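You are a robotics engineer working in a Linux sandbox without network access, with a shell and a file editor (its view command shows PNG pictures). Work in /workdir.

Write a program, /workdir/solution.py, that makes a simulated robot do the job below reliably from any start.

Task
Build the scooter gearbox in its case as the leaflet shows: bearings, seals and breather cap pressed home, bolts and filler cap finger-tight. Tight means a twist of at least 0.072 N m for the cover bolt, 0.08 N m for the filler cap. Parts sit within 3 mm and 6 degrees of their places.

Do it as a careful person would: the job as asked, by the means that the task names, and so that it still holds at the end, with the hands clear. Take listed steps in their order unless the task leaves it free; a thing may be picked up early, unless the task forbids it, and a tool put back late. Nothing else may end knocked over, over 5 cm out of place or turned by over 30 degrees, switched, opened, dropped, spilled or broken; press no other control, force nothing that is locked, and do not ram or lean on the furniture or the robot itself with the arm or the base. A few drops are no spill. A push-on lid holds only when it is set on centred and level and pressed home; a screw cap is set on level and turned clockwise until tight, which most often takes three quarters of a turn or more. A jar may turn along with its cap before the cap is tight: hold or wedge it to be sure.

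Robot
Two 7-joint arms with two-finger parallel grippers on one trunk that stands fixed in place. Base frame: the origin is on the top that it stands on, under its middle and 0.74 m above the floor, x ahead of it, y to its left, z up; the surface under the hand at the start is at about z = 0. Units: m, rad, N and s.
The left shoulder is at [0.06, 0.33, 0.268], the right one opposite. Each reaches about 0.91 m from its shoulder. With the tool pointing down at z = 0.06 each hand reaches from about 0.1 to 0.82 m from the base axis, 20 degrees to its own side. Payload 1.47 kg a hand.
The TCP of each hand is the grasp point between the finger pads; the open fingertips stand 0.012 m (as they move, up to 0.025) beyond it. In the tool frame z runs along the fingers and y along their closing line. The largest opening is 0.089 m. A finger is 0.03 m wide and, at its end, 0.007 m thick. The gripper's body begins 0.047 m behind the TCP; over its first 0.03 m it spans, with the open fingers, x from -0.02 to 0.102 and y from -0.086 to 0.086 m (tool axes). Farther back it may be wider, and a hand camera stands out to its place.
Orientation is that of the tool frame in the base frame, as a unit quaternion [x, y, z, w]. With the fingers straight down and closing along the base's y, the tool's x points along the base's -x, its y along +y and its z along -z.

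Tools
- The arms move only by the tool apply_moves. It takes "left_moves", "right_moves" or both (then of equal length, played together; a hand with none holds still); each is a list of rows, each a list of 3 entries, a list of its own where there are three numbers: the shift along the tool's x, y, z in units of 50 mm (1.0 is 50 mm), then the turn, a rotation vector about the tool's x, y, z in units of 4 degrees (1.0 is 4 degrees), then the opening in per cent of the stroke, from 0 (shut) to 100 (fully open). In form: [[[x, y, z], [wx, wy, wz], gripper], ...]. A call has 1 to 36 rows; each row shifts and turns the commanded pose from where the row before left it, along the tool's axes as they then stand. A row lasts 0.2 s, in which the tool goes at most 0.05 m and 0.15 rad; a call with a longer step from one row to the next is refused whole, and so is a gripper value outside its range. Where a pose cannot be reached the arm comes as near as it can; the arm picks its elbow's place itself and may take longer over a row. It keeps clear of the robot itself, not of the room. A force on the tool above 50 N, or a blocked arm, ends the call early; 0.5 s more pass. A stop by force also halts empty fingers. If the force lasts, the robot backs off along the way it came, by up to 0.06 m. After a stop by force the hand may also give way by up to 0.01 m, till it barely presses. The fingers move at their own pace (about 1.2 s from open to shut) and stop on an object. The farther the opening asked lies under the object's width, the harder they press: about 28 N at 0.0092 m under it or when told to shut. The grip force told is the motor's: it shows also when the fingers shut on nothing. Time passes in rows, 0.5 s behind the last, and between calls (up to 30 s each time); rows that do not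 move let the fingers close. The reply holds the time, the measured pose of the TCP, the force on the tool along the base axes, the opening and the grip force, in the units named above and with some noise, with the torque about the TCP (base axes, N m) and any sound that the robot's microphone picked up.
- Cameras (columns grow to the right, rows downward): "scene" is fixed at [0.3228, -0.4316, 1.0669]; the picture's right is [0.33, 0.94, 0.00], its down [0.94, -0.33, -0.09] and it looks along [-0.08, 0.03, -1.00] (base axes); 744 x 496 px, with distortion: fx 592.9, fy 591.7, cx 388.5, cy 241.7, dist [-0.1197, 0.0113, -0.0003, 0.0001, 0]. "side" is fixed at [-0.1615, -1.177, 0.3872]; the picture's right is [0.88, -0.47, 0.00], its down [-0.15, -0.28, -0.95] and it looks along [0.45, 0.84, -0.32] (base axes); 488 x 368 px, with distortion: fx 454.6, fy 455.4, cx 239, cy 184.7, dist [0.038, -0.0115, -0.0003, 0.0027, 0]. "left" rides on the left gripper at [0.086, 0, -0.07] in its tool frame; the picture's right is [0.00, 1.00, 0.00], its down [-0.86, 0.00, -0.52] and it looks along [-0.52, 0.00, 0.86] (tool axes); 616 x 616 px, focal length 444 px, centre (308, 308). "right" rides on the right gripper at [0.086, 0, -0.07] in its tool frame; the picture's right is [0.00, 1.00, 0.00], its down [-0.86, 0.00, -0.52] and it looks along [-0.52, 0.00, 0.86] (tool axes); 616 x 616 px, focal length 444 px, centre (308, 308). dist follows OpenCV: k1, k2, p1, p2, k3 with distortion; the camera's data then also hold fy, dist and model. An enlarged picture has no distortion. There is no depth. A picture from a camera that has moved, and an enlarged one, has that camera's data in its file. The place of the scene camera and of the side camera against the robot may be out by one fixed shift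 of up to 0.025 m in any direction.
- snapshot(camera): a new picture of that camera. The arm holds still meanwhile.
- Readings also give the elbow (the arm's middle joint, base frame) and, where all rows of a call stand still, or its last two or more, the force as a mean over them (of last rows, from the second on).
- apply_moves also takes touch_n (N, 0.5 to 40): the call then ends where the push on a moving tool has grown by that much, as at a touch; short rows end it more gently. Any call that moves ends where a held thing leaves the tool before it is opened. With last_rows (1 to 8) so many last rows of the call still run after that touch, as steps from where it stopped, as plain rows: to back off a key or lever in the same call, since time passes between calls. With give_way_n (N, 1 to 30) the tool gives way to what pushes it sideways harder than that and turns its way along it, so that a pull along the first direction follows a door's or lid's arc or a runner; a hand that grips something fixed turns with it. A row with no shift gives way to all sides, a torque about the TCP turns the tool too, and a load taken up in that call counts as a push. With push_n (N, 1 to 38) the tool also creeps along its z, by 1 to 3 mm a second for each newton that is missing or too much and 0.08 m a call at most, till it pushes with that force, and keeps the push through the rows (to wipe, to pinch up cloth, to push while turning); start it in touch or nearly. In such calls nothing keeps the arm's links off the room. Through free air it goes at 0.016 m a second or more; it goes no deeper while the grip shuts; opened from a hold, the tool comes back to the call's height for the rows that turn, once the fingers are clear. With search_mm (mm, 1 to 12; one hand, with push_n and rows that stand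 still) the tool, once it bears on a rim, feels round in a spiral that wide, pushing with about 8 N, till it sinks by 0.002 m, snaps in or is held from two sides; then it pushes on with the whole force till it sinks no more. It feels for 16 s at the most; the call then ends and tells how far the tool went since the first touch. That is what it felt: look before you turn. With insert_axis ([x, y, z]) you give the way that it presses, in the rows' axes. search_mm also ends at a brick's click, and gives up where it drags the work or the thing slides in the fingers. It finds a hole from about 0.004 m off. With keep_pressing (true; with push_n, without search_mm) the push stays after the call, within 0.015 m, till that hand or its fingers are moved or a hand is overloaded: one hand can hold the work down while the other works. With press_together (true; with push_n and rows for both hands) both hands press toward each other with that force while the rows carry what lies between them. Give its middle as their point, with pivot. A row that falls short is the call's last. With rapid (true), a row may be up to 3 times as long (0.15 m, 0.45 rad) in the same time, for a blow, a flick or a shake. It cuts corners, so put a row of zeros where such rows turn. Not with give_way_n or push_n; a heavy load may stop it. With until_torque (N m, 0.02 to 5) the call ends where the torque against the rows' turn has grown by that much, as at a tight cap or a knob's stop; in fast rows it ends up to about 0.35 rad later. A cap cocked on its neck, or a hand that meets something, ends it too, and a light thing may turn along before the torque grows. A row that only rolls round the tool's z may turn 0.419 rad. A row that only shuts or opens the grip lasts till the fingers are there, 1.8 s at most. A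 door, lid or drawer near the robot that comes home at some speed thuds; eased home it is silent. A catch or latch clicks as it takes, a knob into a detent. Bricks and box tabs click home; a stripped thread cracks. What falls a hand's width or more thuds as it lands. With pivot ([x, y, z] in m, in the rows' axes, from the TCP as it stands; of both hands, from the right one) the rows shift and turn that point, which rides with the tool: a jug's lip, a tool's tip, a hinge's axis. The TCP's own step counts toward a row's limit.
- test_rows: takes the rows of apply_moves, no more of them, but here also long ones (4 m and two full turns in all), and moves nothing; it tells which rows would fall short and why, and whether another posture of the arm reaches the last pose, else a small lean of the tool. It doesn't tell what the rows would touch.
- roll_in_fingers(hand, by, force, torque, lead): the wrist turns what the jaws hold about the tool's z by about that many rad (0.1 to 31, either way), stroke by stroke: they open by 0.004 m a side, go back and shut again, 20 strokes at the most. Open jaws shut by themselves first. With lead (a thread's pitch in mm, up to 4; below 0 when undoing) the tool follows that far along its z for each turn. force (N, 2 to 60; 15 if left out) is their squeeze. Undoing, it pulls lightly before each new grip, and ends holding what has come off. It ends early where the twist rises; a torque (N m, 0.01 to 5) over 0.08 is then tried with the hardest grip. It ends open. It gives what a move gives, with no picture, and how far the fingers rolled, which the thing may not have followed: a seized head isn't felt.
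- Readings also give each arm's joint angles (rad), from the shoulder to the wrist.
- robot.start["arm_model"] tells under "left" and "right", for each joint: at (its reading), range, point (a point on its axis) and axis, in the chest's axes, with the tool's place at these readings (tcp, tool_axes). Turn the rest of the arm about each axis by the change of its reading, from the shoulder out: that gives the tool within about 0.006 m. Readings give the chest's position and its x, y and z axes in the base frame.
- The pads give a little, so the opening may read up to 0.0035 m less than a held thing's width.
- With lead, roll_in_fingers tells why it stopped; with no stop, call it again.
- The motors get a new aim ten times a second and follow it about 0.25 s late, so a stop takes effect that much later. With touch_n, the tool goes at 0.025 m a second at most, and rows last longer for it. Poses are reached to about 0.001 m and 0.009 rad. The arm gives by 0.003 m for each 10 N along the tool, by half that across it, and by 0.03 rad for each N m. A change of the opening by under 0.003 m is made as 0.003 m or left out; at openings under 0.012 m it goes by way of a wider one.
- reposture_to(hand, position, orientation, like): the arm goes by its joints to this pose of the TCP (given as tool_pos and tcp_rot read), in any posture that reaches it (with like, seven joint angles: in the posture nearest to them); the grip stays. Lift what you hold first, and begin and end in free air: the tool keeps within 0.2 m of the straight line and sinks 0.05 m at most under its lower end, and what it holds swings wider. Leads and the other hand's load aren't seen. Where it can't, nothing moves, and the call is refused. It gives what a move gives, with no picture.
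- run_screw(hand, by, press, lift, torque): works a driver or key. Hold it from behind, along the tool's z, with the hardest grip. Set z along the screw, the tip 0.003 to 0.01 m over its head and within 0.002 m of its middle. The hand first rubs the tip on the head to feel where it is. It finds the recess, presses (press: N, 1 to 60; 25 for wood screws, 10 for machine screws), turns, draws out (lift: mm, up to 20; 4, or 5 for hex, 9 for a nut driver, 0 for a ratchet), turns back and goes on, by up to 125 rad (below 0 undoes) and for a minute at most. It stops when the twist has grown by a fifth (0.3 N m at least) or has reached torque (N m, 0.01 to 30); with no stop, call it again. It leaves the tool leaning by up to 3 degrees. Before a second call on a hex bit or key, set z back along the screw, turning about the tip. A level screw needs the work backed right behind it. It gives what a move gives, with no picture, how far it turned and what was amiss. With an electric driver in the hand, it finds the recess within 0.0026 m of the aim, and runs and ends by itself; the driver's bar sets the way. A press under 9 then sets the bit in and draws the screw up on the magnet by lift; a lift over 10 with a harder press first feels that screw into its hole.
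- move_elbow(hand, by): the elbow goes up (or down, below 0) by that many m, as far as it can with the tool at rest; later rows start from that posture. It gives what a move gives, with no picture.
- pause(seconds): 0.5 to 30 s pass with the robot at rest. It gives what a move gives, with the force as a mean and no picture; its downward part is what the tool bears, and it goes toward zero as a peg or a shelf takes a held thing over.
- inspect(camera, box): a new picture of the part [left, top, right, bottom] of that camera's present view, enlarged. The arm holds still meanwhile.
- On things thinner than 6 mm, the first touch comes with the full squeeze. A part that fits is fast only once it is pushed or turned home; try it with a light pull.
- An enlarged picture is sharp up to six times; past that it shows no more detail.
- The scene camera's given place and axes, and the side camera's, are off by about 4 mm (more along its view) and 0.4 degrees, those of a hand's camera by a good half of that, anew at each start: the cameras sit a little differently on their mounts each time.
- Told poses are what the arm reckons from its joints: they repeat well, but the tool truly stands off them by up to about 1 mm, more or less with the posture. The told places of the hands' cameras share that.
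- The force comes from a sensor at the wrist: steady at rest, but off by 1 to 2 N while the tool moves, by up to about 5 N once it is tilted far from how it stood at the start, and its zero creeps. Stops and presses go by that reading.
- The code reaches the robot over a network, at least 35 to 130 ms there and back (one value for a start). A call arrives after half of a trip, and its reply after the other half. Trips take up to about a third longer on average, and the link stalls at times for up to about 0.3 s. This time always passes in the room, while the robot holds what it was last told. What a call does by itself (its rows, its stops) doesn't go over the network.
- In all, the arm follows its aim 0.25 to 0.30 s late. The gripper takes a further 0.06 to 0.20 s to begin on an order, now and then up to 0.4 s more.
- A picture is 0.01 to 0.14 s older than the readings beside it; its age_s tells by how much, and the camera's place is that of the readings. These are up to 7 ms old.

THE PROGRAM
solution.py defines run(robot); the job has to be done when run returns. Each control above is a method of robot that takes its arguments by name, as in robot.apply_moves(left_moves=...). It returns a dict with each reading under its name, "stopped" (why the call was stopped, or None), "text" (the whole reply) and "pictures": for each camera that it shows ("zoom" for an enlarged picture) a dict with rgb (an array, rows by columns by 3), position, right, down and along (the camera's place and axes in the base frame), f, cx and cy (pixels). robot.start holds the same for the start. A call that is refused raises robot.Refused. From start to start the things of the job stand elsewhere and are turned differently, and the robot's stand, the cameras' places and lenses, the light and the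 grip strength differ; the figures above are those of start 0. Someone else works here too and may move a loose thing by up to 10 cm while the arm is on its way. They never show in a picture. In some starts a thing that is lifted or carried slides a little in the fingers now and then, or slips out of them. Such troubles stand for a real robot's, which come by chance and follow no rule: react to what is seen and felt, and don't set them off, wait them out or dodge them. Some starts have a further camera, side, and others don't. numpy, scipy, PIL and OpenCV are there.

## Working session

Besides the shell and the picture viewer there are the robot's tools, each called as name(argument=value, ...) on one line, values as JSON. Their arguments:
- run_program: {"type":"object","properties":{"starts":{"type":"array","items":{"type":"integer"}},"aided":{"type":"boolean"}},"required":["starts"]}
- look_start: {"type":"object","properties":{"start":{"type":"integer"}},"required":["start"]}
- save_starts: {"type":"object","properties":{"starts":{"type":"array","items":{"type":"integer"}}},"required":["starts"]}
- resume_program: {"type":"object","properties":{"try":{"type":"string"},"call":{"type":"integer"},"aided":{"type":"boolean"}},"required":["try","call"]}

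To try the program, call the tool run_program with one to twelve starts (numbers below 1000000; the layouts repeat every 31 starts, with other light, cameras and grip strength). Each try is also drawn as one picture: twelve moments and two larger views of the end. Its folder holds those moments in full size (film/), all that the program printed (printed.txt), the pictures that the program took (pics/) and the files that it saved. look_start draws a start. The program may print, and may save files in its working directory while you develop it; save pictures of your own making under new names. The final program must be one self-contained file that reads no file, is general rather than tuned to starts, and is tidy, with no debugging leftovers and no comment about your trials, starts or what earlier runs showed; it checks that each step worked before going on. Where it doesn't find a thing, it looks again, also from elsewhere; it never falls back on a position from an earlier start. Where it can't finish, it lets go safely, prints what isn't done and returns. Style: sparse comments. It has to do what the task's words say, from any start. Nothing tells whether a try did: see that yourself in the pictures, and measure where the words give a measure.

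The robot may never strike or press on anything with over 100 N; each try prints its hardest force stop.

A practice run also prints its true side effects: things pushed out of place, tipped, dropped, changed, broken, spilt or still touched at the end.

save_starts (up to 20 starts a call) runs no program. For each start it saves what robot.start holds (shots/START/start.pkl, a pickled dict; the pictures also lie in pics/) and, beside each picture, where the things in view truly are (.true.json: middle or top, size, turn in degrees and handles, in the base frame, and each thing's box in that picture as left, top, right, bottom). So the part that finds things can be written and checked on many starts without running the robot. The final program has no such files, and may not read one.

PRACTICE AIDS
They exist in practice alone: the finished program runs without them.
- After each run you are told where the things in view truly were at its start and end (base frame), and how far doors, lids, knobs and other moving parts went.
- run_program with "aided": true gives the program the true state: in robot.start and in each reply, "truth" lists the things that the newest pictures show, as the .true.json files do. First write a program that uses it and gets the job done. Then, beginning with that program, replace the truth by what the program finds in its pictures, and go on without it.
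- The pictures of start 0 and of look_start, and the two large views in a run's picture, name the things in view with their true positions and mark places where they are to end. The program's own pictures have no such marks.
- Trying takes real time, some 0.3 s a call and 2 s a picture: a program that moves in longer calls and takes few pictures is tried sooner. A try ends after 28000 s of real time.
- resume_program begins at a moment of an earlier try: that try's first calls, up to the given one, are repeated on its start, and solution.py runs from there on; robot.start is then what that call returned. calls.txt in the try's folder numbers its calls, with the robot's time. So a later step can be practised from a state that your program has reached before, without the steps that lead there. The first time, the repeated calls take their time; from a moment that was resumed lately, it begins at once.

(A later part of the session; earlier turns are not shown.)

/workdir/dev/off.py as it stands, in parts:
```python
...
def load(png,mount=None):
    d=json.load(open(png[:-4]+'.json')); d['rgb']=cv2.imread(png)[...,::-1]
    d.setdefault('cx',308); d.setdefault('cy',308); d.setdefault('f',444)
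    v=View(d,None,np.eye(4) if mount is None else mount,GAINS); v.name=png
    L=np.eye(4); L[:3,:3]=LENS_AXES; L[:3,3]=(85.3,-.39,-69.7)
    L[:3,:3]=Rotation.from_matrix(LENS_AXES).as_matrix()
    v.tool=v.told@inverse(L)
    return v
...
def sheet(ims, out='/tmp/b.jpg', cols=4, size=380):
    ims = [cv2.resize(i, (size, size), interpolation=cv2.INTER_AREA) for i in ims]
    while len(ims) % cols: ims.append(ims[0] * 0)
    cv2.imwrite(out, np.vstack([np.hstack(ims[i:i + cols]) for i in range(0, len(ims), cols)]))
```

```bash
cd /workdir && cat src/d_hand.py; cat src/z_dev.py
```

```text
# The arm

STROKE = 88.8
SHOULDER = np.array([60.0, -330.0, 268.0])
FLIPPING_PLACE = upright(260, -430, 250, 90 * DEG)
FLIPPED_REACH = 540.0
GIVE = np.array([0.14, 0.14, 0.3])  # mm for each N


def tip_reach(opening):
    """How far the fingertips stand beyond the TCP."""
    return float(np.interp(opening, (0, 13, 27, 40, 53, 71, 89), (24.2, 24.8, 24.8, 24.0, 22.5, 18.2, 12.1)))


def bearing_of(point):
    return np.arctan2(point[1] - SHOULDER[1], point[0] - SHOULDER[0])


def wrist_of(tool):
    return carry(tool, (0, 0, -247))


def span(tool):
    """Distance from the shoulder to the wrist's centre when the wrist is not flipped."""
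    wrist = wrist_of(tool)
    return float(np.hypot(distance(wrist, SHOULDER) - 76, wrist[2] - SHOULDER[2]))


def cramped(tool):
    """Whether the elbow would have to fold past its end for a pose, unless the wrist is flipped."""
    return span(tool) < 146


def wrist_angle(tool, flipped):
    return wrap(bearing_of(wrist_of(tool)) + (0.75 if flipped else np.pi) - yaw_of(tool))


def strain(tool):
    """How awkward a pose is for the arm; 100 or more if it is out of reach."""
    inward = distance(tool[:3, 3], SHOULDER) - distance(wrist_of(tool), SHOULDER)
    beyond = span(tool) > 610 or inward > 150 or abs(wrist_angle(tool, cramped(tool))) > 2.7
    return 100 * beyond + 2 * cramped(tool) + max(inward, 0) / 30


def drawn_back(tool, by):
    """A pose moved back, as steeply as a part between the fingers allows."""
    way = tool[:3, (0, 2)] @ tool[2, (0, 2)]
    return pose(by * way / np.linalg.norm(way)) @ tool


def off_the_base(tool, least=215):
    """A pose moved out from the arm's base so far that the hand can turn freely."""
    out = tool[:2, 3] - SHOULDER[:2]
    return pose((*out * max(least / np.linalg.norm(out) - 1, 0), 0)) @ tool


def at_height(tool, height):
    return pose((0, 0, height - tool[2, 3])) @ tool


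def between(start, end, step):
    """Poses along a straight line, one for each row."""
    shift, turn = end[:3, 3] - start[:3, 3], turn_of(inverse(start) @ end)
    count = int(max(np.linalg.norm(shift) / step, np.linalg.norm(turn) / 0.14)) + 1
    return [pose(shift * i / count) @ start @ pose(turn=turn * i / count) for i in range(1, count + 1)]


class Arm:
    def __init__(self, start, side):
        self.model = model = start["arm_model"][side]
        self.chest = pose(1000 * np.asarray(start["chest position"]))
        self.tool = pose(1000 * np.asarray(model["tcp"]), turn_of(np.transpose(model["tool_axes"])))
        self.limits = np.transpose(model["range"])[:, :6] + [[0.05], [-0.05]]

    def forward(self, joints):
        chain = self.chest
        for at, point, axis, angle in zip(self.model["at"], self.model["point"], self.model["axis"], joints):
            pivot = 1000 * np.asarray(point)
            chain = chain @ pose(pivot, np.asarray(axis) * (angle - at)) @ pose(-pivot)
        return chain @ self.tool

    def posture(self, tool, flipped):
        """Joint angles for a tool pose, with the elbow up."""
        seed = np.array([0.8, -0.5, -0.6, 2.5, 2.7, -1] if flipped else [0, -0.5, 0, 2.5, 0, 1])
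        seed[0] += bearing_of(tool[:3, 3])

        def misfit(joints):
            error = inverse(tool) @ self.forward([*joints, 0])
            return np.r_[error[:3, 3], 200 * (error[:3, 2] - (0, 0, 1)), (joints - seed) * (0.3, 0.3, 3, 0.3, 6, 0.3)]

        joints = least_squares(misfit, seed, bounds=self.limits, ftol=1e-3).x
        return np.r_[joints, yaw_of(inverse(self.forward([*joints, 0])) @ tool)]


class Hand:
    def __init__(self, robot, side):
        self.robot, self.side = robot, side
        self.reply = robot.start
        self.asked = STROKE
        self.arm = Arm(robot.start, side) if 'arm_model' in robot.start else dev_arm(side)
        self.mount, self.gains = np.eye(4), np.ones(3)
        self.lens = None
        self.aim = self.pose
        self.holds = 0.0
        self.left_at = None
        self.snapped = False

    def reading(self, name):
        return np.asarray(self.reply[f"{self.side}_{name}"], float)

    @property
    def pose(self):
        return pose(1000 * self.reading("tool_pos"), Rotation.from_quat(self.reading("tcp_rot")).as_rotvec())

    @property
    def xyz(self):
        return self.pose[:3, 3]

    @property
    def opening(self):
        return 1000 * float(self.reading("opening"))

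    @property
    def tips(self):
        """Height of the fingertips."""
        return self.xyz[2] - tip_reach(self.opening)

    @property
    def force(self):
        return self.reading("force")

    @property
    def twist(self):
        return float(self.reading("torque")[2])

    @property
    def flipped(self):
        return bool(abs(self.reading("joint angles")[4]) > np.pi / 2)

    def use(self, control, **arguments):
        """Calls a control; gives the reason if it was stopped."""
        self.reply = getattr(self.robot, control)(**arguments)
        self.snapped |= any(line.startswith("heard") and "snap" in line for line in self.reply["text"].splitlines())
        if self.holds:
            self.left_at = self.xyz
        if self.opening < self.holds - 4:
            self.aim, self.holds = self.pose, 0.0
            raise Trouble("the part slipped out of the fingers")
        if "out of reach" in self.reply["text"]:
            self.aim = self.pose
            raise OutOfReach("the arm cannot reach there")
        return self.reply["stopped"]

    def follow(self, path, **options):
        """Takes the commanded pose through a list of poses, one for each row."""
        grip = float(np.clip(100 * self.asked / STROKE, 0, 100))
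        stopped = None
        while path and not stopped:
            poses, path = [self.aim, *path[:36]], path[36:]
            steps = [inverse(a) @ b for a, b in zip(poses, poses[1:])]
            rows = [[list(np.round(step[:3, 3] / 50, 6)), list(np.round(turn_of(step) / (4 * DEG), 6)), grip]
                    for step in steps]
            stopped = self.use("apply_moves", **{f"{self.side}_moves": rows}, **options)
            self.aim = poses[-1]
        if stopped:
            self.aim = at_height(min(poses, key=lambda tool: apart(tool, self.pose, 50)), self.xyz[2])
        if np.linalg.norm(self.force) < 3 and apart(self.aim, self.pose, 100) > 2.5:
            self.aim = self.pose
        return stopped

    def stay(self, rows, **options):
        return self.follow([self.aim] * rows, **options)

    def line(self, target, step=40.0, rest=0, **options):
        return self.follow(between(self.aim, target, step) + [target] * rest, **options)

    def through(self, corners):
        legs = [leg for leg in zip([self.aim] + corners, corners) if not np.allclose(*leg, atol=1e-3)]
        return self.follow([tool for leg in legs for tool in between(*leg, 45)] + corners[-1:])

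    def arc(self, target, least):
        """Poses that lead round the arm's base to over a target, turning the way that the wrist allows."""
        first, last = off_the_base(self.aim, least), off_the_base(target, least)
        swing = wrap(bearing_of(last[:3, 3]) - bearing_of(first[:3, 3]))
        wrist = self.reading("joint angles")[6]
        turn = swing + wrist - wrap(wrist + swing - yaw_of(last) + yaw_of(first))
        lean = turn_of(inverse(level(0, 0, 0, turn) @ first) @ last)
        radii = [distance(tool[:3, 3], SHOULDER) for tool in (first, last)]
        length = np.hypot(max(radii) * swing, radii[1] - radii[0])
        corners = []
        for share in np.linspace(0, 1, int(max(length / 42, abs(turn) / 0.13)) + 2):
            corner = level(0, 0, 0, share * turn) @ first @ pose(turn=share * lean)
            spoke = level(*SHOULDER, bearing_of(first[:3, 3]) + share * swing)
            corner[:3, 3] = carry(spoke, (np.interp(share, (0, 1), radii), 0, 0))
            corners.append(corner)
        return [self.aim, *corners, target]

    def shift(self, x=0.0, y=0.0, z=0.0, **options):
        return self.line(pose((x, y, z)) @ self.aim, **options)

    def rise_to(self, height, **options):
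        if self.aim[2, 3] < height - 1:
            return self.shift(z=height - self.aim[2, 3], **options)
        return None

    def grip(self, opening):
        self.asked, self.holds = opening, 0.0
        self.stay(2)

    def roll(self, by, lead):
        """Screws clockwise, stroke by stroke; gives how far, and whether the twist rose."""
        self.holds = 0.0
        stopped = self.use("roll_in_fingers", hand=self.side, by=by, force=15, torque=0.1, lead=lead)
        self.aim, self.asked = self.pose, self.opening
        return float(self.reply["fingers rolled"]), bool(stopped)

    def bear_down(self, force):
        """Builds up a straight push, cancelling the side force that the arm's give brings."""
        for _ in range(8):
            wanting = force - self.force[2]
            if wanting < 1.5 or self.shift(*GIVE * (*self.force[:2], -min(wanting + 1, 13)), step=1.5):
                break

    def ease(self):
        """Takes the strain off the tool without moving it."""
        if np.linalg.norm(self.aim[:3, 3] - self.xyz) > 1.2:
            self.line(pose(self.xyz - self.aim[:3, 3]) @ self.aim, step=3)

    def swing(self, target, flipped):
        """Goes through free air by the joints, in stages if the robot finds no way in one."""
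        for stages in (1, 4, 8):
            try:
                way = np.linspace(self.reading("joint angles"), self.arm.posture(target, flipped), stages + 1)[1:]
                for tool, joints in zip([*map(self.arm.forward, way[:-1]), target], way):
                    orientation = Rotation.from_matrix(tool[:3, :3]).as_quat()
                    stopped = self.use("reposture_to", hand=self.side, position=list(tool[:3, 3] / 1000),
                                       orientation=list(orientation), like=list(joints))
                    self.aim = self.pose if stopped else tool
                    if stopped:
                        raise Trouble("the arm met something on its way")
                return
            except self.robot.Refused:
                continue
        self.line(target)

    def travel(self, target, flipped=False):
        if distance(self.xyz, SHOULDER) < 210:
            self.line(off_the_base(self.aim))
        if flipped != self.flipped:
            self.swing(FLIPPING_PLACE, self.flipped)
            self.swing(FLIPPING_PLACE, flipped)
        self.swing(off_the_base(target), flipped)
        if distance(target[:3, 3], SHOULDER) < 215:
            self.line(target)

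    def view(self, box=None):
        """Takes a picture. Once the lens's place on the hand is known, the picture is tied to the last reading."""
        if box is None:
            picture = self.robot.snapshot(camera=self.side)["pictures"][self.side]
        else:
            picture = self.robot.inspect(camera=self.side, box=[int(v) for v in box])["pictures"]["zoom"]
        view = View(picture, self.pose, self.mount, self.gains)
        if self.lens is not None:
            view.told = self.pose @ self.lens
        return view

    def view_of(self, points, margin):
        """An enlarged picture that takes in the points and a margin round them."""
        local = (carry(inverse(self.pose), np.atleast_2d(points)) - LENS) @ LENS_AXES
        depth = np.maximum(local[:, 2:], 20)
        uv = PIXELS / 2 + FOCAL * local[:, :2] / depth
        low, high = (uv - FOCAL * margin / depth).min(0), (uv + FOCAL * margin / depth).max(0)
        size = int(np.clip((high - low).max(), PIXELS / 6 + 1, PIXELS))
        left, top = np.clip((low + high - size) / 2, 0, PIXELS - size).astype(int)
        return self.view((left, top, left + size, top + size))


import sys, time, json, pickle, base64, zlib
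np.set_printoptions(precision=2, suppress=True, linewidth=200)
LOG = open('log.txt', 'w')
def fmt(a):
    if isinstance(a, (float, np.floating)): return f'{a:.2f}'
    return str(a)
ERR = open('err.txt', 'w')
def dbg(*a):
    if a and isinstance(a[0], str) and a[0] == 'err': ERR.write(f'{SPY[0].n} ' + ' '.join(f'{x:.2f}' for x in np.r_[a[1], a[2]]) + '\n'); ERR.flush(); return
    LOG.write('   ' + ' '.join(fmt(x) for x in a) + '\n'); LOG.flush()
JOINTS = []
TRUTH = open('truth.jsonl', 'w')
class Spy:
    def __init__(self, robot, n):
        self._r, self.n = robot, n
        self.start, self.Refused = robot.start, robot.Refused
    def __getattr__(self, name):
        def call(**k):
            try: r = getattr(self._r, name)(**k)
            except self.Refused as e:
                LOG.write(f'{self.n} {name} REFUSED {e}\n'); raise
            self.n += 1
            if name in ('inspect', 'snapshot') and r.get('truth'):
                TRUTH.write(json.dumps(dict(n=self.n, t=[(t['name'], t['centre'], t['yaw'], t['tilt'], t['foot_top_z']) for t in r['truth']])) + '\n'); TRUTH.flush()
            s = f'{self.n} {name[:6]}'
            for key, v in k.items():
                if key.endswith('_moves'):
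                    s += f' {key[0]}{len(v)} d={np.round(50*np.sum([x[0] for x in v],0),1)} w={np.round(4*np.sum([x[1] for x in v],0),1)} g={v[-1][2]*.888:.1f}'
                elif key not in ('position', 'orientation', 'like', 'hand', 'camera'): s += f' {key}={v}'
            if 'right_tool_pos' in r and name not in ('inspect', 'snapshot'):
                R = Rotation.from_quat(r['right_tcp_rot']).as_matrix()
                s += f" -> t={r['t']:.0f} p={np.round(1000*np.array(r['right_tool_pos']),1)} yaw={yaw_of(R)/DEG:.1f} tilt={np.round(R[:2,2]/DEG,1)} F={np.round(r['right_force'],1)} T={np.round(r['right_torque'],2)} o={1000*r['right_opening']:.1f}/{r['right_grip_force']:.0f}"
                if JOINTS: s += f" q={np.round(r['right_joint angles'],2)}"
            if r.get('stopped'): s += " STOP " + r['stopped'].replace('the force on the tool changed by as much as was asked', 'touch').split('; the commanded pose now')[0]
            extra = [l for l in r['text'].split('\n') if l.strip() and not l.startswith(('t:', 'left_', 'right_', 'chest', 'truth', 'stopped')) and 'joints allow' not in l]
            if name not in ('inspect', 'snapshot') and extra: s += ' || ' + ' '.join(extra)[:400]
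            LOG.write(s + '\n'); LOG.flush()
            return r
        return call
KINDS = {k.name: k for k in KIT}
def freeze(f):
    b = f.bench
    d = dict(gains=f.hand.gains, holds=f.hand.holds, lens=f.hand.lens, aim=f.hand.aim, mount=f.hand.mount, asked=f.hand.asked, held=f.held, kind=f.kind and f.kind.name,
             loose=[(k.name, p) for k, p in b.loose], wanted={k.name: n for k, n in b.wanted.items()},
             bench={k: v for k, v in vars(b).items() if k not in ('hand', 'loose', 'wanted', 'tried')},
             own={k: v for k, v in vars(f).items() if k not in ('hand', 'bench', 'kind', 'held', 'other')})
    d['bench']['layer'] = (b.layer[0].name, b.layer[1]); d['left_at'] = f.hand.left_at
    d['bench']['fitted'] = [(k.name, p) for k, p in b.fitted]; d['bench']['last_seen'] = {k.name: p for k, p in b.last_seen.items()}
    return base64.b64encode(zlib.compress(pickle.dumps(d, 2))).decode()
def thaw(f, text):
    d = pickle.loads(zlib.decompress(base64.b64decode(text))); b = f.bench
    f.hand.lens = d.get('lens', pose((85.3, -0.39, -69.68), np.array([.05, .145, .087]) * DEG) @ pose(turn=Rotation.from_matrix(LENS_AXES).as_rotvec()))
    f.hand.gains[:] = d.get('gains', 1); f.hand.holds = d.get('holds', 0.0); f.hand.aim = d['aim']; f.hand.mount[:] = d['mount']; f.hand.asked = d['asked']; f.held = d['held']; f.kind = KINDS.get(d['kind'])
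    b.loose = [(KINDS[k], p) for k, p in d['loose']]; b.wanted = {KINDS[k]: n for k, n in d['wanted'].items()}
    vars(b).update(d['bench']); vars(f).update(d['own'])
    b.layer = (KINDS.get(b.layer[0], b.layer[0]), b.layer[1]); f.hand.left_at = d.get('left_at')
    b.fitted = [(KINDS[k], p) for k, p in b.fitted]; b.last_seen = {KINDS[k]: p for k, p in b.last_seen.items()}
    if not b.fitted:
        b.forget(b.places(CASE)[0]); b.wanted[CASE] = 0; b.fitted = [(CASE, b.case)]
        left = dict(b.wanted)
        for seat in SEATS:
            if left[seat.kind] < KIT[seat.kind]: left[seat.kind] += 1; b.fitted.append((seat.kind, b.case @ level(*seat.spot, seat.height - CASE.top)))
        if b.places(INPUT_SHAFT) and b.places(OUTPUT_SHAFT): b.note_stands()
def mark(f, name):
    f.hand.stay(1)
    with open('state.jsonl', 'a') as o: o.write(json.dumps(dict(name=name, call=f.hand.robot.n, state=freeze(f))) + '\n')
    LOG.write(f'===== {name} at call {f.hand.robot.n}\n'); LOG.flush()
def begin(robot):
    f = Fitter(Spy(robot, RESUME['call'] if RESUME else 0))
    if RESUME: thaw(f, RESUME['state'])
    SPY.append(f.hand.robot)
    return f
def save(view, name, items=(), scale=1):
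    im = np.ascontiguousarray(view.rgb[..., ::-1])
    im = cv2.resize(im, None, fx=scale, fy=scale, interpolation=cv2.INTER_CUBIC)
    for edges, place in items:
        for u in view.sighted(edges, place)[2]:
            cv2.circle(im, tuple(np.round(((u + .5) * scale - .5) * 16).astype(int)), 12, (0, 255, 0), -1, cv2.LINE_AA, 4)
    cv2.imwrite(name + '.jpg', im)
_fit = fit
SPY = []
BEST = {}
def fit(views, edges, start, *a, **k):
    r = _fit(views, edges, start, *a, **k)
    if len(views) <= 2 and not (len(a) > 1 and tuple(a[1]) == (3, 1.5)) and SPY and r[1] > BEST.get(SPY[0].n, -1):
        BEST[SPY[0].n] = r[1]
        save(views[0], f'fit_{SPY[0].n:04d}', [(edges, r[0])])
        with open('fits.jsonl', 'a') as o: o.write(json.dumps(dict(n=SPY[0].n, kind=[k.name for k in KIT if k.edges is edges], by=sys._getframe(1).f_code.co_name, start=start.tolist(), found=r[0].tolist(), share=r[1], told=views[0].told.tolist(), tool=views[0].tool.tolist(), mount=views[0].mount.tolist(), others=[v.told.tolist() for v in views[1:]])) + '\n')
    return r

def tr(f, *names):
    for t in f.hand.robot.snapshot(camera='right').get('truth', []):
        if any(n in t['name'] for n in names): dbg('T', t['name'], t['centre'], t['yaw'], t['tilt'], t['foot_top_z'])

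START0 = {'arm_model': {'left': {'at': [0.71681, -0.08762, 0.23143, 1.73817, 0.02007, 1.48842, -2.19545], 'range': [[-3.05433, 3.05433], [-2.02458, 2.05949], [-3.05433, 3.05433], [-0.05236, 3.15905], [-3.05433, 3.05433], [-1.65806, 3.10669], [-3.05433, 3.05433]], 'point': [[0.06, 0.33, 0.0], [0.06, 0.33, 0.0], [0.0407, 0.3468, 0.2919], [0.0711, 0.3043, 0.2964], [0.2733, 0.0214, 0.3455], [0.2733, 0.0214, 0.3455], [0.3178, -0.0402, 0.2486]], 'axis': [[0.0, 0.0, -1.0], [0.657, 0.7539, 0.0], [0.066, -0.0575, -0.9962], [0.8118, 0.5836, 0.0201], [-0.5831, 0.8083, 0.0819], [0.811, 0.5851, 0.0], [-0.0003, 0.0003, 1.0]], 'slides': [False, False, False, False, False, False, False], 'tcp': [0.3178, -0.0403, 0.0988], 'tool_axes': [[-1.0, -0.0003, -0.0003], [-0.0003, 1.0, -0.0003], [0.0003, -0.0003, -1.0]]}, 'right': {'at': [-1.5139, -0.2618, -0.03246, 1.97885, -0.0082, 1.42593, 1.59994], 'range': [[-3.05433, 3.05433], [-2.02458, 2.05949], [-3.05433, 3.05433], [-0.05236, 3.15905], [-3.05433, 3.05433], [-1.65806, 3.10669], [-3.05433, 3.05433]], 'point': [[0.06, -0.33, 0.0], [0.06, -0.33, 0.0], [0.0557, -0.2543, 0.283], [0.0569, -0.305, 0.2966], [0.0656, -0.655, 0.3234], [0.0656, -0.655, 0.3234], [0.0676, -0.7308, 0.2263]], 'axis': [[0.0, 0.0, 1.0], [0.9984, 0.0569, 0.0], [-0.0147, 0.2584, 0.9659], [0.9996, 0.0256, 0.0084], [0.0265, -0.989, -0.1458], [0.9996, 0.0267, 0.0003], [0.0003, 0.0015, -1.0]], 'slides': [False, False, False, False, False, False, False], 'tcp': [0.0677, -0.7306, 0.0765], 'tool_axes': [[-1.0, 0.0024, -0.0003], [0.0024, 1.0, 0.0015], [0.0003, 0.0015, -1.0]]}}, 'chest position': [-0.0, -0.0001, 0.2678]}
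def dev_arm(side): return Arm(START0, side)

FUSE = [None]
_follow = Hand.follow
def follow(self, path, **options):
    """Forced drops for practice: the fingers open after so many rows of a carry."""
    if FUSE[0] is None or not self.holds: return _follow(self, path, **options)
    if len(path) + 2 < FUSE[0] and sys._getframe(2).f_code.co_name != 'line_up':
        FUSE[0] -= len(path) + 2
        return _follow(self, path, **options)
    cut = int(np.clip(FUSE[0] - 1, 0, len(path) - 1)); FUSE[0] = None
    path = list(path[:cut + 3]) + [path[min(cut + 2, len(path) - 1)]] * 2
    poses = [self.aim] + path
    rows = [[list(np.round(s[:3, 3] / 50, 6)), list(np.round(turn_of(s) / (4 * DEG), 6)), 0.0 if i < cut else min(100.0, (self.holds + 12) / .888)]
            for i, s in enumerate(inverse(a) @ b for a, b in zip(poses, poses[1:]))]
    holds, self.holds = self.holds, 0.0
    self.use('apply_moves', right_moves=rows[:36]); self.aim = self.pose
    self.use('apply_moves', right_moves=[[[0, 0, 0], [0, 0, 0], min(100.0, (holds + 12) / .888)]] * 3)
    self.asked = self.opening
    dbg('DROPPED', poses[min(cut + 2, len(poses) - 1)][:3, 3])
    self.holds = 999; self.stay(1)
Hand.follow = follow
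def dice(robot):
    return np.random.default_rng(zlib.crc32(robot.start['pictures']['scene']['rgb'].tobytes()))
```

```bash
cd /workdir && head -3 runs/061_start813/calls.txt | cut -c1-300; grep -n -i "left the\|slip\|stopped\|thud" runs/061_start813/calls.txt | cut -c1-200 | tail -40
```

```text
1 1.0 s apply_moves
2 3.8 s apply_moves
3 5.0 s reposture_to
```

```bash
cd /workdir && cat dev/off.py; python - <<'E'
import glob,json,os,numpy as np
fs=sorted(glob.glob('runs/061_start813/pics/*.json'),key=lambda f:int(os.path.basename(f).split('_')[0]))
print(len(fs))
print(open(fs[-1]).read())
for f in fs:
    n=int(os.path.basename(f).split('_')[0])
    if n>985:
        d=json.load(open(f)); p=np.array(d['position'])*1000; a=np.array(d['along'])
        g=p-a*p[2]/a[2]
        print(n,os.path.basename(f)[-9:-5],p.round(0),g.round(0)[:2],round(d['f']))
E
```

```text
import json,glob,os,sys
SRC=['a_head','b_parts','c_vision','d_hand']
for n in SRC: exec(compile(open(f'/workdir/src/{n}.py').read(),n,'exec'))
GAINS=np.ones(3)
def load(png,mount=None):
    d=json.load(open(png[:-4]+'.json')); d['rgb']=cv2.imread(png)[...,::-1]
    d.setdefault('cx',308); d.setdefault('cy',308); d.setdefault('f',444)
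    v=View(d,None,np.eye(4) if mount is None else mount,GAINS); v.name=png
    L=np.eye(4); L[:3,:3]=LENS_AXES; L[:3,3]=(85.3,-.39,-69.7)
    L[:3,:3]=Rotation.from_matrix(LENS_AXES).as_matrix()
    v.tool=v.told@inverse(L)
    return v
def truth(s):
    out=[]
    for f in glob.glob(f'/workdir/shots/{s%31}/pics/*.true.json'):
        for t in json.load(open(f))['things']:
            if not any(o['name']==t['name'] and np.allclose(o['centre'],t['centre'],atol=.002) for o in out): out.append(t)
    return out
def draw(v,items,out=None,scale=1):
    im=np.ascontiguousarray(np.clip(v.rgb[...,::-1],0,255).astype(np.uint8))
    im=cv2.resize(im,None,fx=scale,fy=scale,interpolation=cv2.INTER_CUBIC)
    for edges,place,col in items:
        for u in v.project(carry(place,edges[:,:3])):
            if abs(u).max()<5000: cv2.circle(im,tuple(np.round(((u+.5)*scale-.5)*16).astype(int)),12,col,-1,cv2.LINE_AA,4)
    if out: cv2.imwrite(out,im)
    return im
import pickle,base64,zlib
def state(run,name=None):
    d=glob.glob(f'/workdir/runs/{run}*')[0]
    r=[r for r in map(json.loads,open(d+'/state.jsonl')) if name in (None,r['name'])][-1]
    return pickle.loads(zlib.decompress(base64.b64decode(r['state'])))
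def pics(run,kind='zoom'): return sorted(glob.glob(glob.glob(f'/workdir/runs/{run}*')[0]+f'/pics/*{kind}.png'))
def plan_img(v,frame,half,step,rs=()):
    p=Plan(v,frame,half,step); a=np.arange(-p.middle,p.middle+1)*step; x,y=np.meshgrid(a,a)
    im=np.ascontiguousarray(sample(v.rgb,v.project(carry(frame,np.stack([x,y,0*x],-1))))[...,::-1]*p.valid[...,None])
    for r in rs: cv2.circle(im,(p.middle*16,p.middle*16),int(r/step*16),(0,255,0),1,cv2.LINE_AA,4)
    return im
def refine(obs,make,p0,steps,reach=(1.0,.5,.3)):
    """obs: [(view, pose, spread)], make(params)->edges; alternate pose fits and a joint solve."""
    from scipy.optimize import least_squares
    p=np.array(p0,float); poses=[o[1] for o in obs]
    for rc in np.repeat(reach,2):
        data=[]
        E=make(p)
        for (v,_,sp),pl in zip(obs,poses):
            idx=np.array([len(v.sighted(E[i:i+1],pl)[0])>0 for i in range(len(E))])
            pts,n,off,w=v.match(E,pl,rc); tgt=(v.project(pts)*n).sum(1)+off
            data.append((idx,n,tgt,w,v.grain(pl[:3,3])))
        def res(x):
            E=make(x[:len(p)]); out=[(x[:len(p)]-p0)/steps*0.3]
            for k,((v,st,sp),pl,(idx,n,tgt,w,g)) in enumerate(zip(obs,poses,data)):
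                d=x[len(p)+6*k:len(p)+6*k+6]; P=pl@pose(d[:3],d[3:])
                r=((v.project(carry(P,E[idx,:3]))*n).sum(1)-tgt)*g/0.05*np.sqrt(w); r=r/np.sqrt(np.sqrt(1+(r/2)**2))
                c=inverse(st)@P; out+= [r,np.r_[c[:3,3],turn_of(c)]/sp]
            return np.concatenate(out)
        s=least_squares(res,np.r_[p,np.zeros(6*len(obs))],x_scale=np.r_[steps,np.tile([.1,.1,.1,.002,.002,.002],len(obs))],max_nfev=15)
        p=s.x[:len(p)]; poses=[pl@pose(s.x[len(p)+6*k:][:3],s.x[len(p)+6*k:][3:6]) for k,pl in enumerate(poses)]
    return p,poses
np.set_printoptions(precision=2,suppress=True,linewidth=200)

def circ(radius, z, x=0.0, y=0.0, side=0, n=48):
    a = np.linspace(0, 2 * np.pi, n, endpoint=False); c, s = np.cos(a), np.sin(a)
    return np.c_[x + radius * c, y + radius * s, z + 0 * c, c, s, side + 0 * c]
class Run:
    def __init__(self, name):
        self.dir = R = glob.glob(f'/workdir/runs/{name}*')[0]
        self.fits = {f['n']: f for f in map(json.loads, open(R + '/fits.jsonl'))} if os.path.exists(R + '/fits.jsonl') else {}
        allp = [p for p in sorted(glob.glob(R + '/pics/*.png'), key=lambda p: int(os.path.basename(p).split('_')[0])) if not os.path.basename(p).startswith('000_')]
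        calls = [int(l.split()[0]) for l in open(R + '/log.txt') if l.split()[1:2] in (['inspec'], ['snapsh'])]
        if len(allp) != len(calls): print('pics', len(allp), 'calls', len(calls))
        self.pic = dict(zip(calls, allp))
        try: st = state(name); self.mount, self.lens = st['mount'], st['lens']; GAINS[:] = st.get('gains', 1)
        except Exception: self.mount, self.lens = np.eye(4), None
    def view(self, n):
        v = load(self.pic[n], self.mount)
        if n in self.fits: v.told = np.array(self.fits[n]['told']); v.tool = np.array(self.fits[n]['tool'])
        return v
def overlay(v, edges, place):
    return draw(v, [(v.sighted(edges, place)[0], np.eye(4), (0, 255, 0))])
def sheet(ims, out='/tmp/b.jpg', cols=4, size=380):
    ims = [cv2.resize(i, (size, size), interpolation=cv2.INTER_AREA) for i in ims]
    while len(ims) % cols: ims.append(ims[0] * 0)
    cv2.imwrite(out, np.vstack([np.hstack(ims[i:i + cols]) for i in range(0, len(ims), cols)]))
411
{"position": [0.2858, -0.3729, 0.3495], "right": [-0.9999, 0.0151, -0.0006], "down": [0.0143, 0.9612, 0.2755], "along": [0.0047, 0.2755, -0.9613], "f": 2653.1, "cx": -580.1, "cy": 831.3, "age_s": 0.027}
987 zoom [ 140. -729.  349.] [  38. -732.] 1173
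990 zoom [ 153. -540.  350.] [  55. -564.] 959
991 zoom [ 153. -540.  350.] [  55. -564.] 2135
992 zoom [ 153. -540.  350.] [  55. -564.] 2316
995 zoom [  47. -612.  349.] [ 130. -556.] 2530
998 zoom [ 206. -658.  349.] [ 165. -566.] 2507
1001 zoom [ 249. -620.  350.] [ 155. -660.] 1178
1004 zoom [  29. -729.  349.] [ -69. -706.] 1173
1007 zoom [  22. -556.  350.] [ -74. -522.] 1183
1010 zoom [ 250. -730.  349.] [ 152. -756.] 1178
1026 zoom [ 142. -630.  350.] [  42. -639.] 1178
1027 zoom [ 142. -630.  350.] [  42. -639.] 2653
1030 zoom [  26. -686.  349.] [ 117. -642.] 2653
1033 zoom [ 177. -754.  350.] [ 151. -656.] 2653
1036 zoom [ 140. -612.  349.] [ 231. -568.] 2222
1037 zoom [ 140. -612.  349.] [ 231. -568.] 2653
1040 zoom [ 268. -600.  350.] [ 167. -608.] 2653
1043 zoom [ 174. -736.  349.] [ 146. -640.] 2653
1046 zoom [  32. -630.  349.] [ -66. -603.] 1173
1049 zoom [ 142. -739.  349.] [  40. -742.] 1178
1052 zoom [ 151. -541.  350.] [  53. -564.] 959
1053 zoom [ 151. -541.  350.] [  53. -564.] 2316
1054 zoom [ 151. -541.  350.] [  53. -564.] 2118
1055 zoom [ 151. -541.  350.] [  53. -564.] 2152
1056 zoom [ 151. -541.  350.] [  53. -564.] 2628
1059 zoom [  44. -612.  349.] [ 129. -556.] 2554
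1062 zoom [ 204. -660.  350.] [ 164. -566.] 2530
1065 zoom [ 252. -630.  349.] [ 158. -669.] 1173
1068 zoom [  33. -739.  349.] [ -67. -715.] 1173
1071 zoom [  27. -557.  349.] [ -69. -525.] 1183
1075 zoom [ 252. -740.  350.] [ 154. -766.] 1178
1078 zoom [ 252. -520.  350.] [ 169. -578.] 956
1079 zoom [ 252. -520.  350.] [ 169. -578.] 2376
1080 zoom [ 252. -520.  350.] [ 169. -578.] 2653
1081 zoom [ 252. -520.  350.] [ 169. -578.] 2653
1084 zoom [ -78. -629.  350.] [-159. -572.] 1178
1087 zoom [ 142. -760.  350.] [  42. -761.] 1183
1090 zoom [ 225. -490.  350.] [ 142. -550.] 942
1093 zoom [ 362. -630.  350.] [ 279. -689.] 1178
1131 zoom [ 140. -620.  349.] [  38. -629.] 1178
1132 zoom [ 140. -620.  349.] [  38. -629.] 2653
1135 zoom [  23. -676.  349.] [ 115. -633.] 2653
1138 zoom [ 175. -745.  349.] [ 149. -648.] 2653
1141 zoom [ 139. -618.  349.] [ 232. -575.] 2222
1142 zoom [ 139. -618.  349.] [ 232. -575.] 2653
1145 zoom [ 268. -605.  349.] [ 167. -615.] 2653
1148 zoom [ 174. -742.  350.] [ 147. -646.] 2653
1151 zoom [  30. -619.  350.] [ -68. -591.] 1173
1154 zoom [ 139. -729.  349.] [  37. -732.] 1178
1157 zoom [ 153. -540.  349.] [  54. -565.] 959
1158 zoom [ 153. -540.  349.] [  54. -565.] 2152
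1159 zoom [ 153. -540.  349.] [  54. -565.] 2316
1160 zoom [ 153. -540.  349.] [  54. -565.] 2376
1163 zoom [  46. -613.  349.] [ 131. -557.] 2484
1166 zoom [ 207. -658.  350.] [ 165. -567.] 2462
1169 zoom [ 249. -620.  350.] [ 156. -660.] 1178
1172 zoom [  29. -730.  350.] [ -68. -705.] 1178
1175 zoom [  22. -556.  350.] [ -73. -523.] 1188
1178 zoom [ 249. -730.  350.] [ 152. -756.] 1178
1182 zoom [ 249. -510.  350.] [ 167. -571.] 952
1183 zoom [ 249. -510.  350.] [ 167. -571.] 2376
1184 zoom [ 249. -510.  350.] [ 167. -571.] 2653
1187 zoom [ 139. -760.  350.] [  38. -762.] 1183
1190 zoom [ 232. -481.  350.] [ 154. -546.] 936
1193 zoom [ 360. -620.  350.] [ 277. -681.] 1178
1196 zoom [  30. -760.  349.] [ -69. -735.] 1153
1199 zoom [ -31. -540.  350.] [-116. -486.] 1204
1202 zoom [ 248. -760.  350.] [ 150. -784.] 1193
1205 zoom [ 275. -410.  350.] [ 223. -498.] 959
1206 zoom [ 275. -410.  350.] [ 223. -498.] 2653
1207 zoom [ 275. -410.  350.] [ 223. -498.] 2653
1210 zoom [ 359. -730.  350.] [ 269. -776.] 1178
1213 zoom [ 359. -510.  349.] [ 292. -587.] 952
1216 zoom [ 359. -760.  350.] [ 268. -803.] 1209
1220 zoom [ 360. -400.  350.] [ 319. -493.] 952
1223 zoom [ 196. -565.  349.] [ 273. -499.] 952
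1224 zoom [ 196. -565.  349.] [ 273. -499.] 2603
1225 zoom [ 196. -565.  349.] [ 273. -499.] 2578
1226 zoom [ 196. -565.  349.] [ 273. -499.] 2336
1229 zoom [ 317. -520.  349.] [ 220. -556.] 2653
1232 zoom [ 260. -677.  350.] [ 208. -589.] 2653
1235 zoom [  86. -565.  350.] [ 184. -537.] 1178
1236 zoom [  86. -565.  350.] [ 184. -537.] 2653
1237 zoom [  86. -565.  350.] [ 184. -537.] 2653
1240 zoom [ 214. -574.  349.] [ 112. -566.] 2653
1243 zoom [  99. -694.  349.] [  87. -593.] 2653
1246 zoom [ 196. -675.  350.] [ 281. -621.] 1178
1247 zoom [ 196. -675.  350.] [ 281. -621.] 2653
1250 zoom [ 322. -649.  350.] [ 221. -670.] 2653
1253 zoom [ 243. -795.  350.] [ 205. -702.] 2653
1256 zoom [ 229. -486.  349.] [ 283. -400.] 962
1257 zoom [ 229. -486.  349.] [ 283. -400.] 2628
1258 zoom [ 229. -486.  349.] [ 283. -400.] 2653
1261 zoom [ 305. -565.  349.] [ 363. -480.] 949
1262 zoom [ 305. -565.  349.] [ 363. -480.] 2653
1264 zoom [ 305. -565.  349.] [ 362. -480.] 2653
1267 zoom [  85. -675.  350.] [ 183. -652.] 1178
1268 zoom [  85. -675.  350.] [ 184. -652.] 2653
1271 zoom [ 213. -688.  349.] [ 113. -678.] 2653
1274 zoom [  95. -804.  350.] [  87. -703.] 2653
1277 zoom [ 106. -556.  349.] [ 199. -519.] 1193
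1280 zoom [ 306. -675.  350.] [ 377. -603.] 1178
1283 zoom [ 306. -454.  349.] [ 335. -358.] 952
1284 zoom [ 306. -454.  349.] [ 335. -358.] 2070
1285 zoom [ 306. -454.  349.] [ 335. -358.] 2653
1288 zoom [ -24. -565.  349.] [  76. -584.] 1173
1291 zoom [ 196. -760.  350.] [ 285. -714.] 1168
1294 zoom [ 289. -354.  350.] [ 282. -255.] 962
1295 zoom [ 289. -354.  350.] [ 282. -255.] 2653
1296 zoom [ 289. -354.  350.] [ 282. -255.] 2277
1299 zoom [ 416. -565.  349.] [ 455. -471.] 1173
1302 zoom [ -24. -675.  350.] [  76. -683.] 1178
1305 zoom [ -69. -521.  350.] [  23. -562.] 1188
1308 zoom [  85. -760.  350.] [ 184. -737.] 1173
1311 zoom [ 305. -760.  350.] [ 383. -696.] 1163
1314 zoom [ 305. -344.  350.] [ 293. -244.] 952
1318 zoom [ 415. -674.  350.] [ 472. -591.] 1178
1321 zoom [ 415. -455.  349.] [ 433. -355.] 1173
1324 zoom [ -24. -760.  350.] [  75. -763.] 1178
1327 zoom [-167. -370.  350.] [-132. -466.] 1204
1330 zoom [ 415. -760.  350.] [ 483. -682.] 1153
1333 zoom [ 416. -344.  350.] [ 402. -245.] 1178
1336 zoom [  66. -680.  350.] [ 166. -680.] 701
1337 zoom [  66. -680.  350.] [ 166. -680.] 701
1340 zoom [ 220. -690.  350.] [ 323. -690.] 701
1341 zoom [ 220. -690.  350.] [ 323. -690.] 701
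1344 zoom [ 376. -670.  350.] [ 476. -671.] 701
1345 zoom [ 376. -670.  350.] [ 476. -671.] 701
1348 zoom [ 377. -419.  349.] [ 474. -393.] 701
1349 zoom [ 377. -419.  349.] [ 474. -393.] 701
1352 zoom [ 320. -454.  350.] [ 321. -354.] 701
1353 zoom [ 320. -454.  350.] [ 321. -354.] 701
1356 zoom [ 412. -192.  350.] [377. -98.] 701
1357 zoom [ 412. -192.  350.] [377. -98.] 701
1361 zoom [ 205. -150.  349.] [ 103. -151.] 701
1362 zoom [ 205. -150.  349.] [ 103. -151.] 701
1366 zoom [ 116. -631.  350.] [ 217. -631.] 701
1367 zoom [ 116. -631.  350.] [ 217. -631.] 701
1370 zoom [ 270. -640.  350.] [ 372. -640.] 701
1371 zoom [ 270. -640.  350.] [ 372. -640.] 701
1374 zoom [ 426. -620.  350.] [ 527. -620.] 701
1375 zoom [ 426. -620.  350.] [ 527. -620.] 701
1378 zoom [ 427. -369.  350.] [ 525. -343.] 701
1379 zoom [ 427. -369.  350.] [ 525. -343.] 701
1382 zoom [ 370. -404.  350.] [ 370. -302.] 701
1383 zoom [ 370. -404.  350.] [ 370. -302.] 701
1386 zoom [ 462. -143.  349.] [427. -48.] 701
1387 zoom [ 462. -143.  349.] [427. -48.] 701
1390 zoom [ 255. -100.  349.] [153. -99.] 701
1391 zoom [ 255. -100.  349.] [153. -99.] 701
1394 zoom [  16. -730.  349.] [ 117. -729.] 701
1395 zoom [  16. -730.  349.] [ 117. -729.] 701
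1398 zoom [ 171. -741.  350.] [ 272. -740.] 701
1399 zoom [ 171. -741.  350.] [ 272. -740.] 701
1402 zoom [ 326. -720.  350.] [ 427. -721.] 701
1403 zoom [ 326. -720.  350.] [ 427. -721.] 701
1406 zoom [ 327. -469.  350.] [ 423. -442.] 701
1407 zoom [ 327. -469.  350.] [ 423. -442.] 701
1410 zoom [ 270. -504.  350.] [ 269. -403.] 701
1411 zoom [ 270. -504.  350.] [ 269. -403.] 701
1414 zoom [ 362. -243.  350.] [ 327. -146.] 701
1415 zoom [ 362. -243.  350.] [ 327. -147.] 701
1420 zoom [ 154. -200.  350.] [  52. -200.] 701
1421 zoom [ 154. -200.  350.] [  52. -200.] 701
1425 zoom [ 413. -642.  349.] [ 333. -705.] 1178
1428 zoom [ 302. -642.  350.] [ 213. -689.] 1178
1431 zoom [ 412. -752.  350.] [ 325. -802.] 1178
1434 zoom [ 413. -532.  350.] [ 349. -610.] 1178
1437 zoom [ 419. -642.  350.] [ 340. -705.] 1093
1440 zoom [ 302. -752.  350.] [ 207. -785.] 1178
1443 zoom [ 302. -531.  349.] [ 226. -598.] 952
1446 zoom [ 419. -751.  350.] [ 331. -803.] 1084
1449 zoom [ 420. -532.  349.] [ 354. -610.] 1106
1452 zoom [ 192. -642.  349.] [  93. -664.] 1178
1453 zoom [ 192. -642.  349.] [  93. -664.] 2653
1456 zoom [  85. -712.  349.] [ 169. -657.] 2653
1459 zoom [ 245. -760.  349.] [ 204. -667.] 2653
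1462 zoom [ 140. -618.  350.] [ 231. -575.] 2222
1463 zoom [ 140. -618.  350.] [ 231. -575.] 2653
1466 zoom [ 268. -605.  349.] [ 167. -615.] 2653
1469 zoom [ 174. -742.  349.] [ 147. -645.] 2653
1472 zoom [ 413. -422.  349.] [ 371. -514.] 1178
1475 zoom [ 192. -751.  350.] [  92. -765.] 1178
1478 zoom [ 192. -531.  350.] [  99. -571.] 956
1479 zoom [ 192. -531.  350.] [  99. -571.] 2418
1483 zoom [ 100. -620.  349.] [ 173. -551.] 2397
1486 zoom [ 264. -639.  350.] [ 209. -555.] 2507
1489 zoom [ 302. -422.  350.] [ 251. -510.] 952
1490 zoom [ 302. -422.  350.] [ 251. -510.] 2653
1493 zoom [ 420. -422.  349.] [ 377. -514.] 1134
1496 zoom [ 249. -460.  349.] [ 178. -533.] 966
1499 zoom [ 420. -586.  350.] [ 464. -495.] 1199
1502 zoom [ 360. -587.  350.] [ 410. -499.] 1178
1505 zoom [ 421. -696.  350.] [ 479. -614.] 1204
1508 zoom [ 421. -476.  349.] [ 442. -376.] 1183
1511 zoom [ 359. -696.  349.] [ 425. -620.] 1173
1514 zoom [ 359. -476.  350.] [ 386. -379.] 952
1515 zoom [ 359. -476.  350.] [ 386. -379.] 2102
1518 zoom [ 248. -586.  350.] [ 319. -514.] 952
1521 zoom [ 421. -760.  350.] [ 485. -682.] 1173
1524 zoom [ 420. -365.  350.] [ 412. -265.] 1173
1527 zoom [ 249. -697.  349.] [ 329. -636.] 1178
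1530 zoom [ 249. -476.  350.] [ 295. -386.] 956
1531 zoom [ 249. -476.  350.] [ 295. -386.] 2356
1533 zoom [ 249. -476.  350.] [ 295. -386.] 2653
1536 zoom [ 359. -760.  349.] [ 431. -689.] 1143
1539 zoom [ 359. -366.  350.] [ 354. -264.] 956
1542 zoom [ 249. -760.  350.] [ 333. -705.] 1148
1545 zoom [ 286. -373.  350.] [ 287. -273.] 962
1546 zoom [ 286. -373.  350.] [ 288. -273.] 2356
1547 zoom [ 286. -373.  350.] [ 288. -273.] 2653
```

```bash
cd /workdir && python - <<'E'
exec(open('dev/off.py').read())
fs=sorted(glob.glob('runs/061_start813/pics/*.json'),key=lambda f:int(os.path.basename(f).split('_')[0]))
for f in fs:
    n=int(os.path.basename(f).split('_')[0])
    if 780<n<=985:
        d=json.load(open(f)); p=np.array(d['position'])*1000; a=np.array(d['along'])
        g=p-a*p[2]/a[2]
        print(n,os.path.basename(f)[-9:-5],p.round(0),g.round(0)[:2],round(d.get('f',0)))
ims=[]
for n in (963,966,974,977,1027,1030,1037,1040,1132,1135,1142,1145):
    im=cv2.imread(f'runs/061_start813/pics/{n}_zoom.png'); cv2.putText(im,str(n),(10,40),0,1.3,(0,0,255),2); ims.append(im)
sheet(ims,size=330)
E
```

```text
786 zoom [ 271. -557.  221.] [ 151. -496.] 2653
790 zoom [ 417. -800.  176.] [ 417. -694.] 1774
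794 zoom [ 423. -799.  124.] [ 419. -724.] 1798
803 zoom [ 343. -403.  349.] [ 301. -495.] 952
804 zoom [ 343. -403.  349.] [ 301. -495.] 2653
805 zoom [ 343. -403.  349.] [ 301. -495.] 2653
806 zoom [ 343. -403.  349.] [ 301. -495.] 2277
809 zoom [ 334. -531.  349.] [ 341. -430.] 2653
813 zoom [ 325. -388.  349.] [ 330. -287.] 1798
814 zoom [ 325. -388.  349.] [ 330. -287.] 2653
817 zoom [ 375. -269.  349.] [ 335. -362.] 2653
830 zoom [ 342. -403.  350.] [ 301. -496.] 952
831 zoom [ 342. -403.  350.] [ 301. -496.] 2653
832 zoom [ 342. -403.  350.] [ 301. -496.] 2653
833 zoom [ 342. -403.  350.] [ 301. -496.] 2653
837 zoom [ 334. -531.  350.] [ 340. -430.] 2653
840 zoom [ 325. -388.  350.] [ 330. -287.] 1810
841 zoom [ 325. -388.  350.] [ 330. -287.] 2653
844 zoom [ 374. -269.  350.] [ 335. -363.] 2653
847 zoom [ 451. -417.  349.] [ 351. -395.] 2628
850 zoom [ 272. -419.  349.] [ 216. -504.] 959
851 zoom [ 272. -419.  349.] [ 216. -504.] 2440
852 zoom [ 272. -419.  349.] [ 216. -504.] 2653
855 zoom [ 244. -545.  350.] [ 266. -448.] 2653
858 zoom [ 392. -468.  350.] [ 298. -429.] 2653
861 zoom [ 342. -513.  350.] [ 273. -587.] 952
862 zoom [ 342. -513.  350.] [ 273. -587.] 2653
865 zoom [ 343. -293.  349.] [ 338. -393.] 1178
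902 zoom [ 139. -620.  350.] [  38. -631.] 1178
903 zoom [ 139. -620.  350.] [  38. -631.] 2653
906 zoom [  24. -676.  350.] [ 115. -632.] 2653
909 zoom [ 174. -744.  350.] [ 148. -648.] 2653
912 zoom [ 141. -618.  350.] [ 232. -576.] 2222
913 zoom [ 141. -618.  350.] [ 232. -576.] 2653
916 zoom [ 269. -605.  349.] [ 168. -616.] 2653
919 zoom [ 176. -743.  350.] [ 149. -646.] 2653
922 zoom [  30. -619.  350.] [ -69. -593.] 1178
926 zoom [ 140. -730.  350.] [  38. -732.] 1178
962 zoom [ 139. -620.  349.] [  39. -629.] 1178
963 zoom [ 139. -620.  349.] [  39. -630.] 2653
966 zoom [  23. -676.  349.] [ 115. -632.] 2653
969 zoom [ 174. -744.  349.] [ 148. -648.] 2653
972 zoom [ 141. -618.  349.] [ 232. -574.] 2222
973 zoom [ 141. -618.  349.] [ 232. -574.] 2653
974 zoom [ 141. -618.  349.] [ 232. -574.] 2653
977 zoom [ 269. -605.  350.] [ 167. -615.] 2653
980 zoom [ 176. -742.  349.] [ 148. -645.] 2653
984 zoom [  30. -620.  349.] [ -69. -592.] 1173
```

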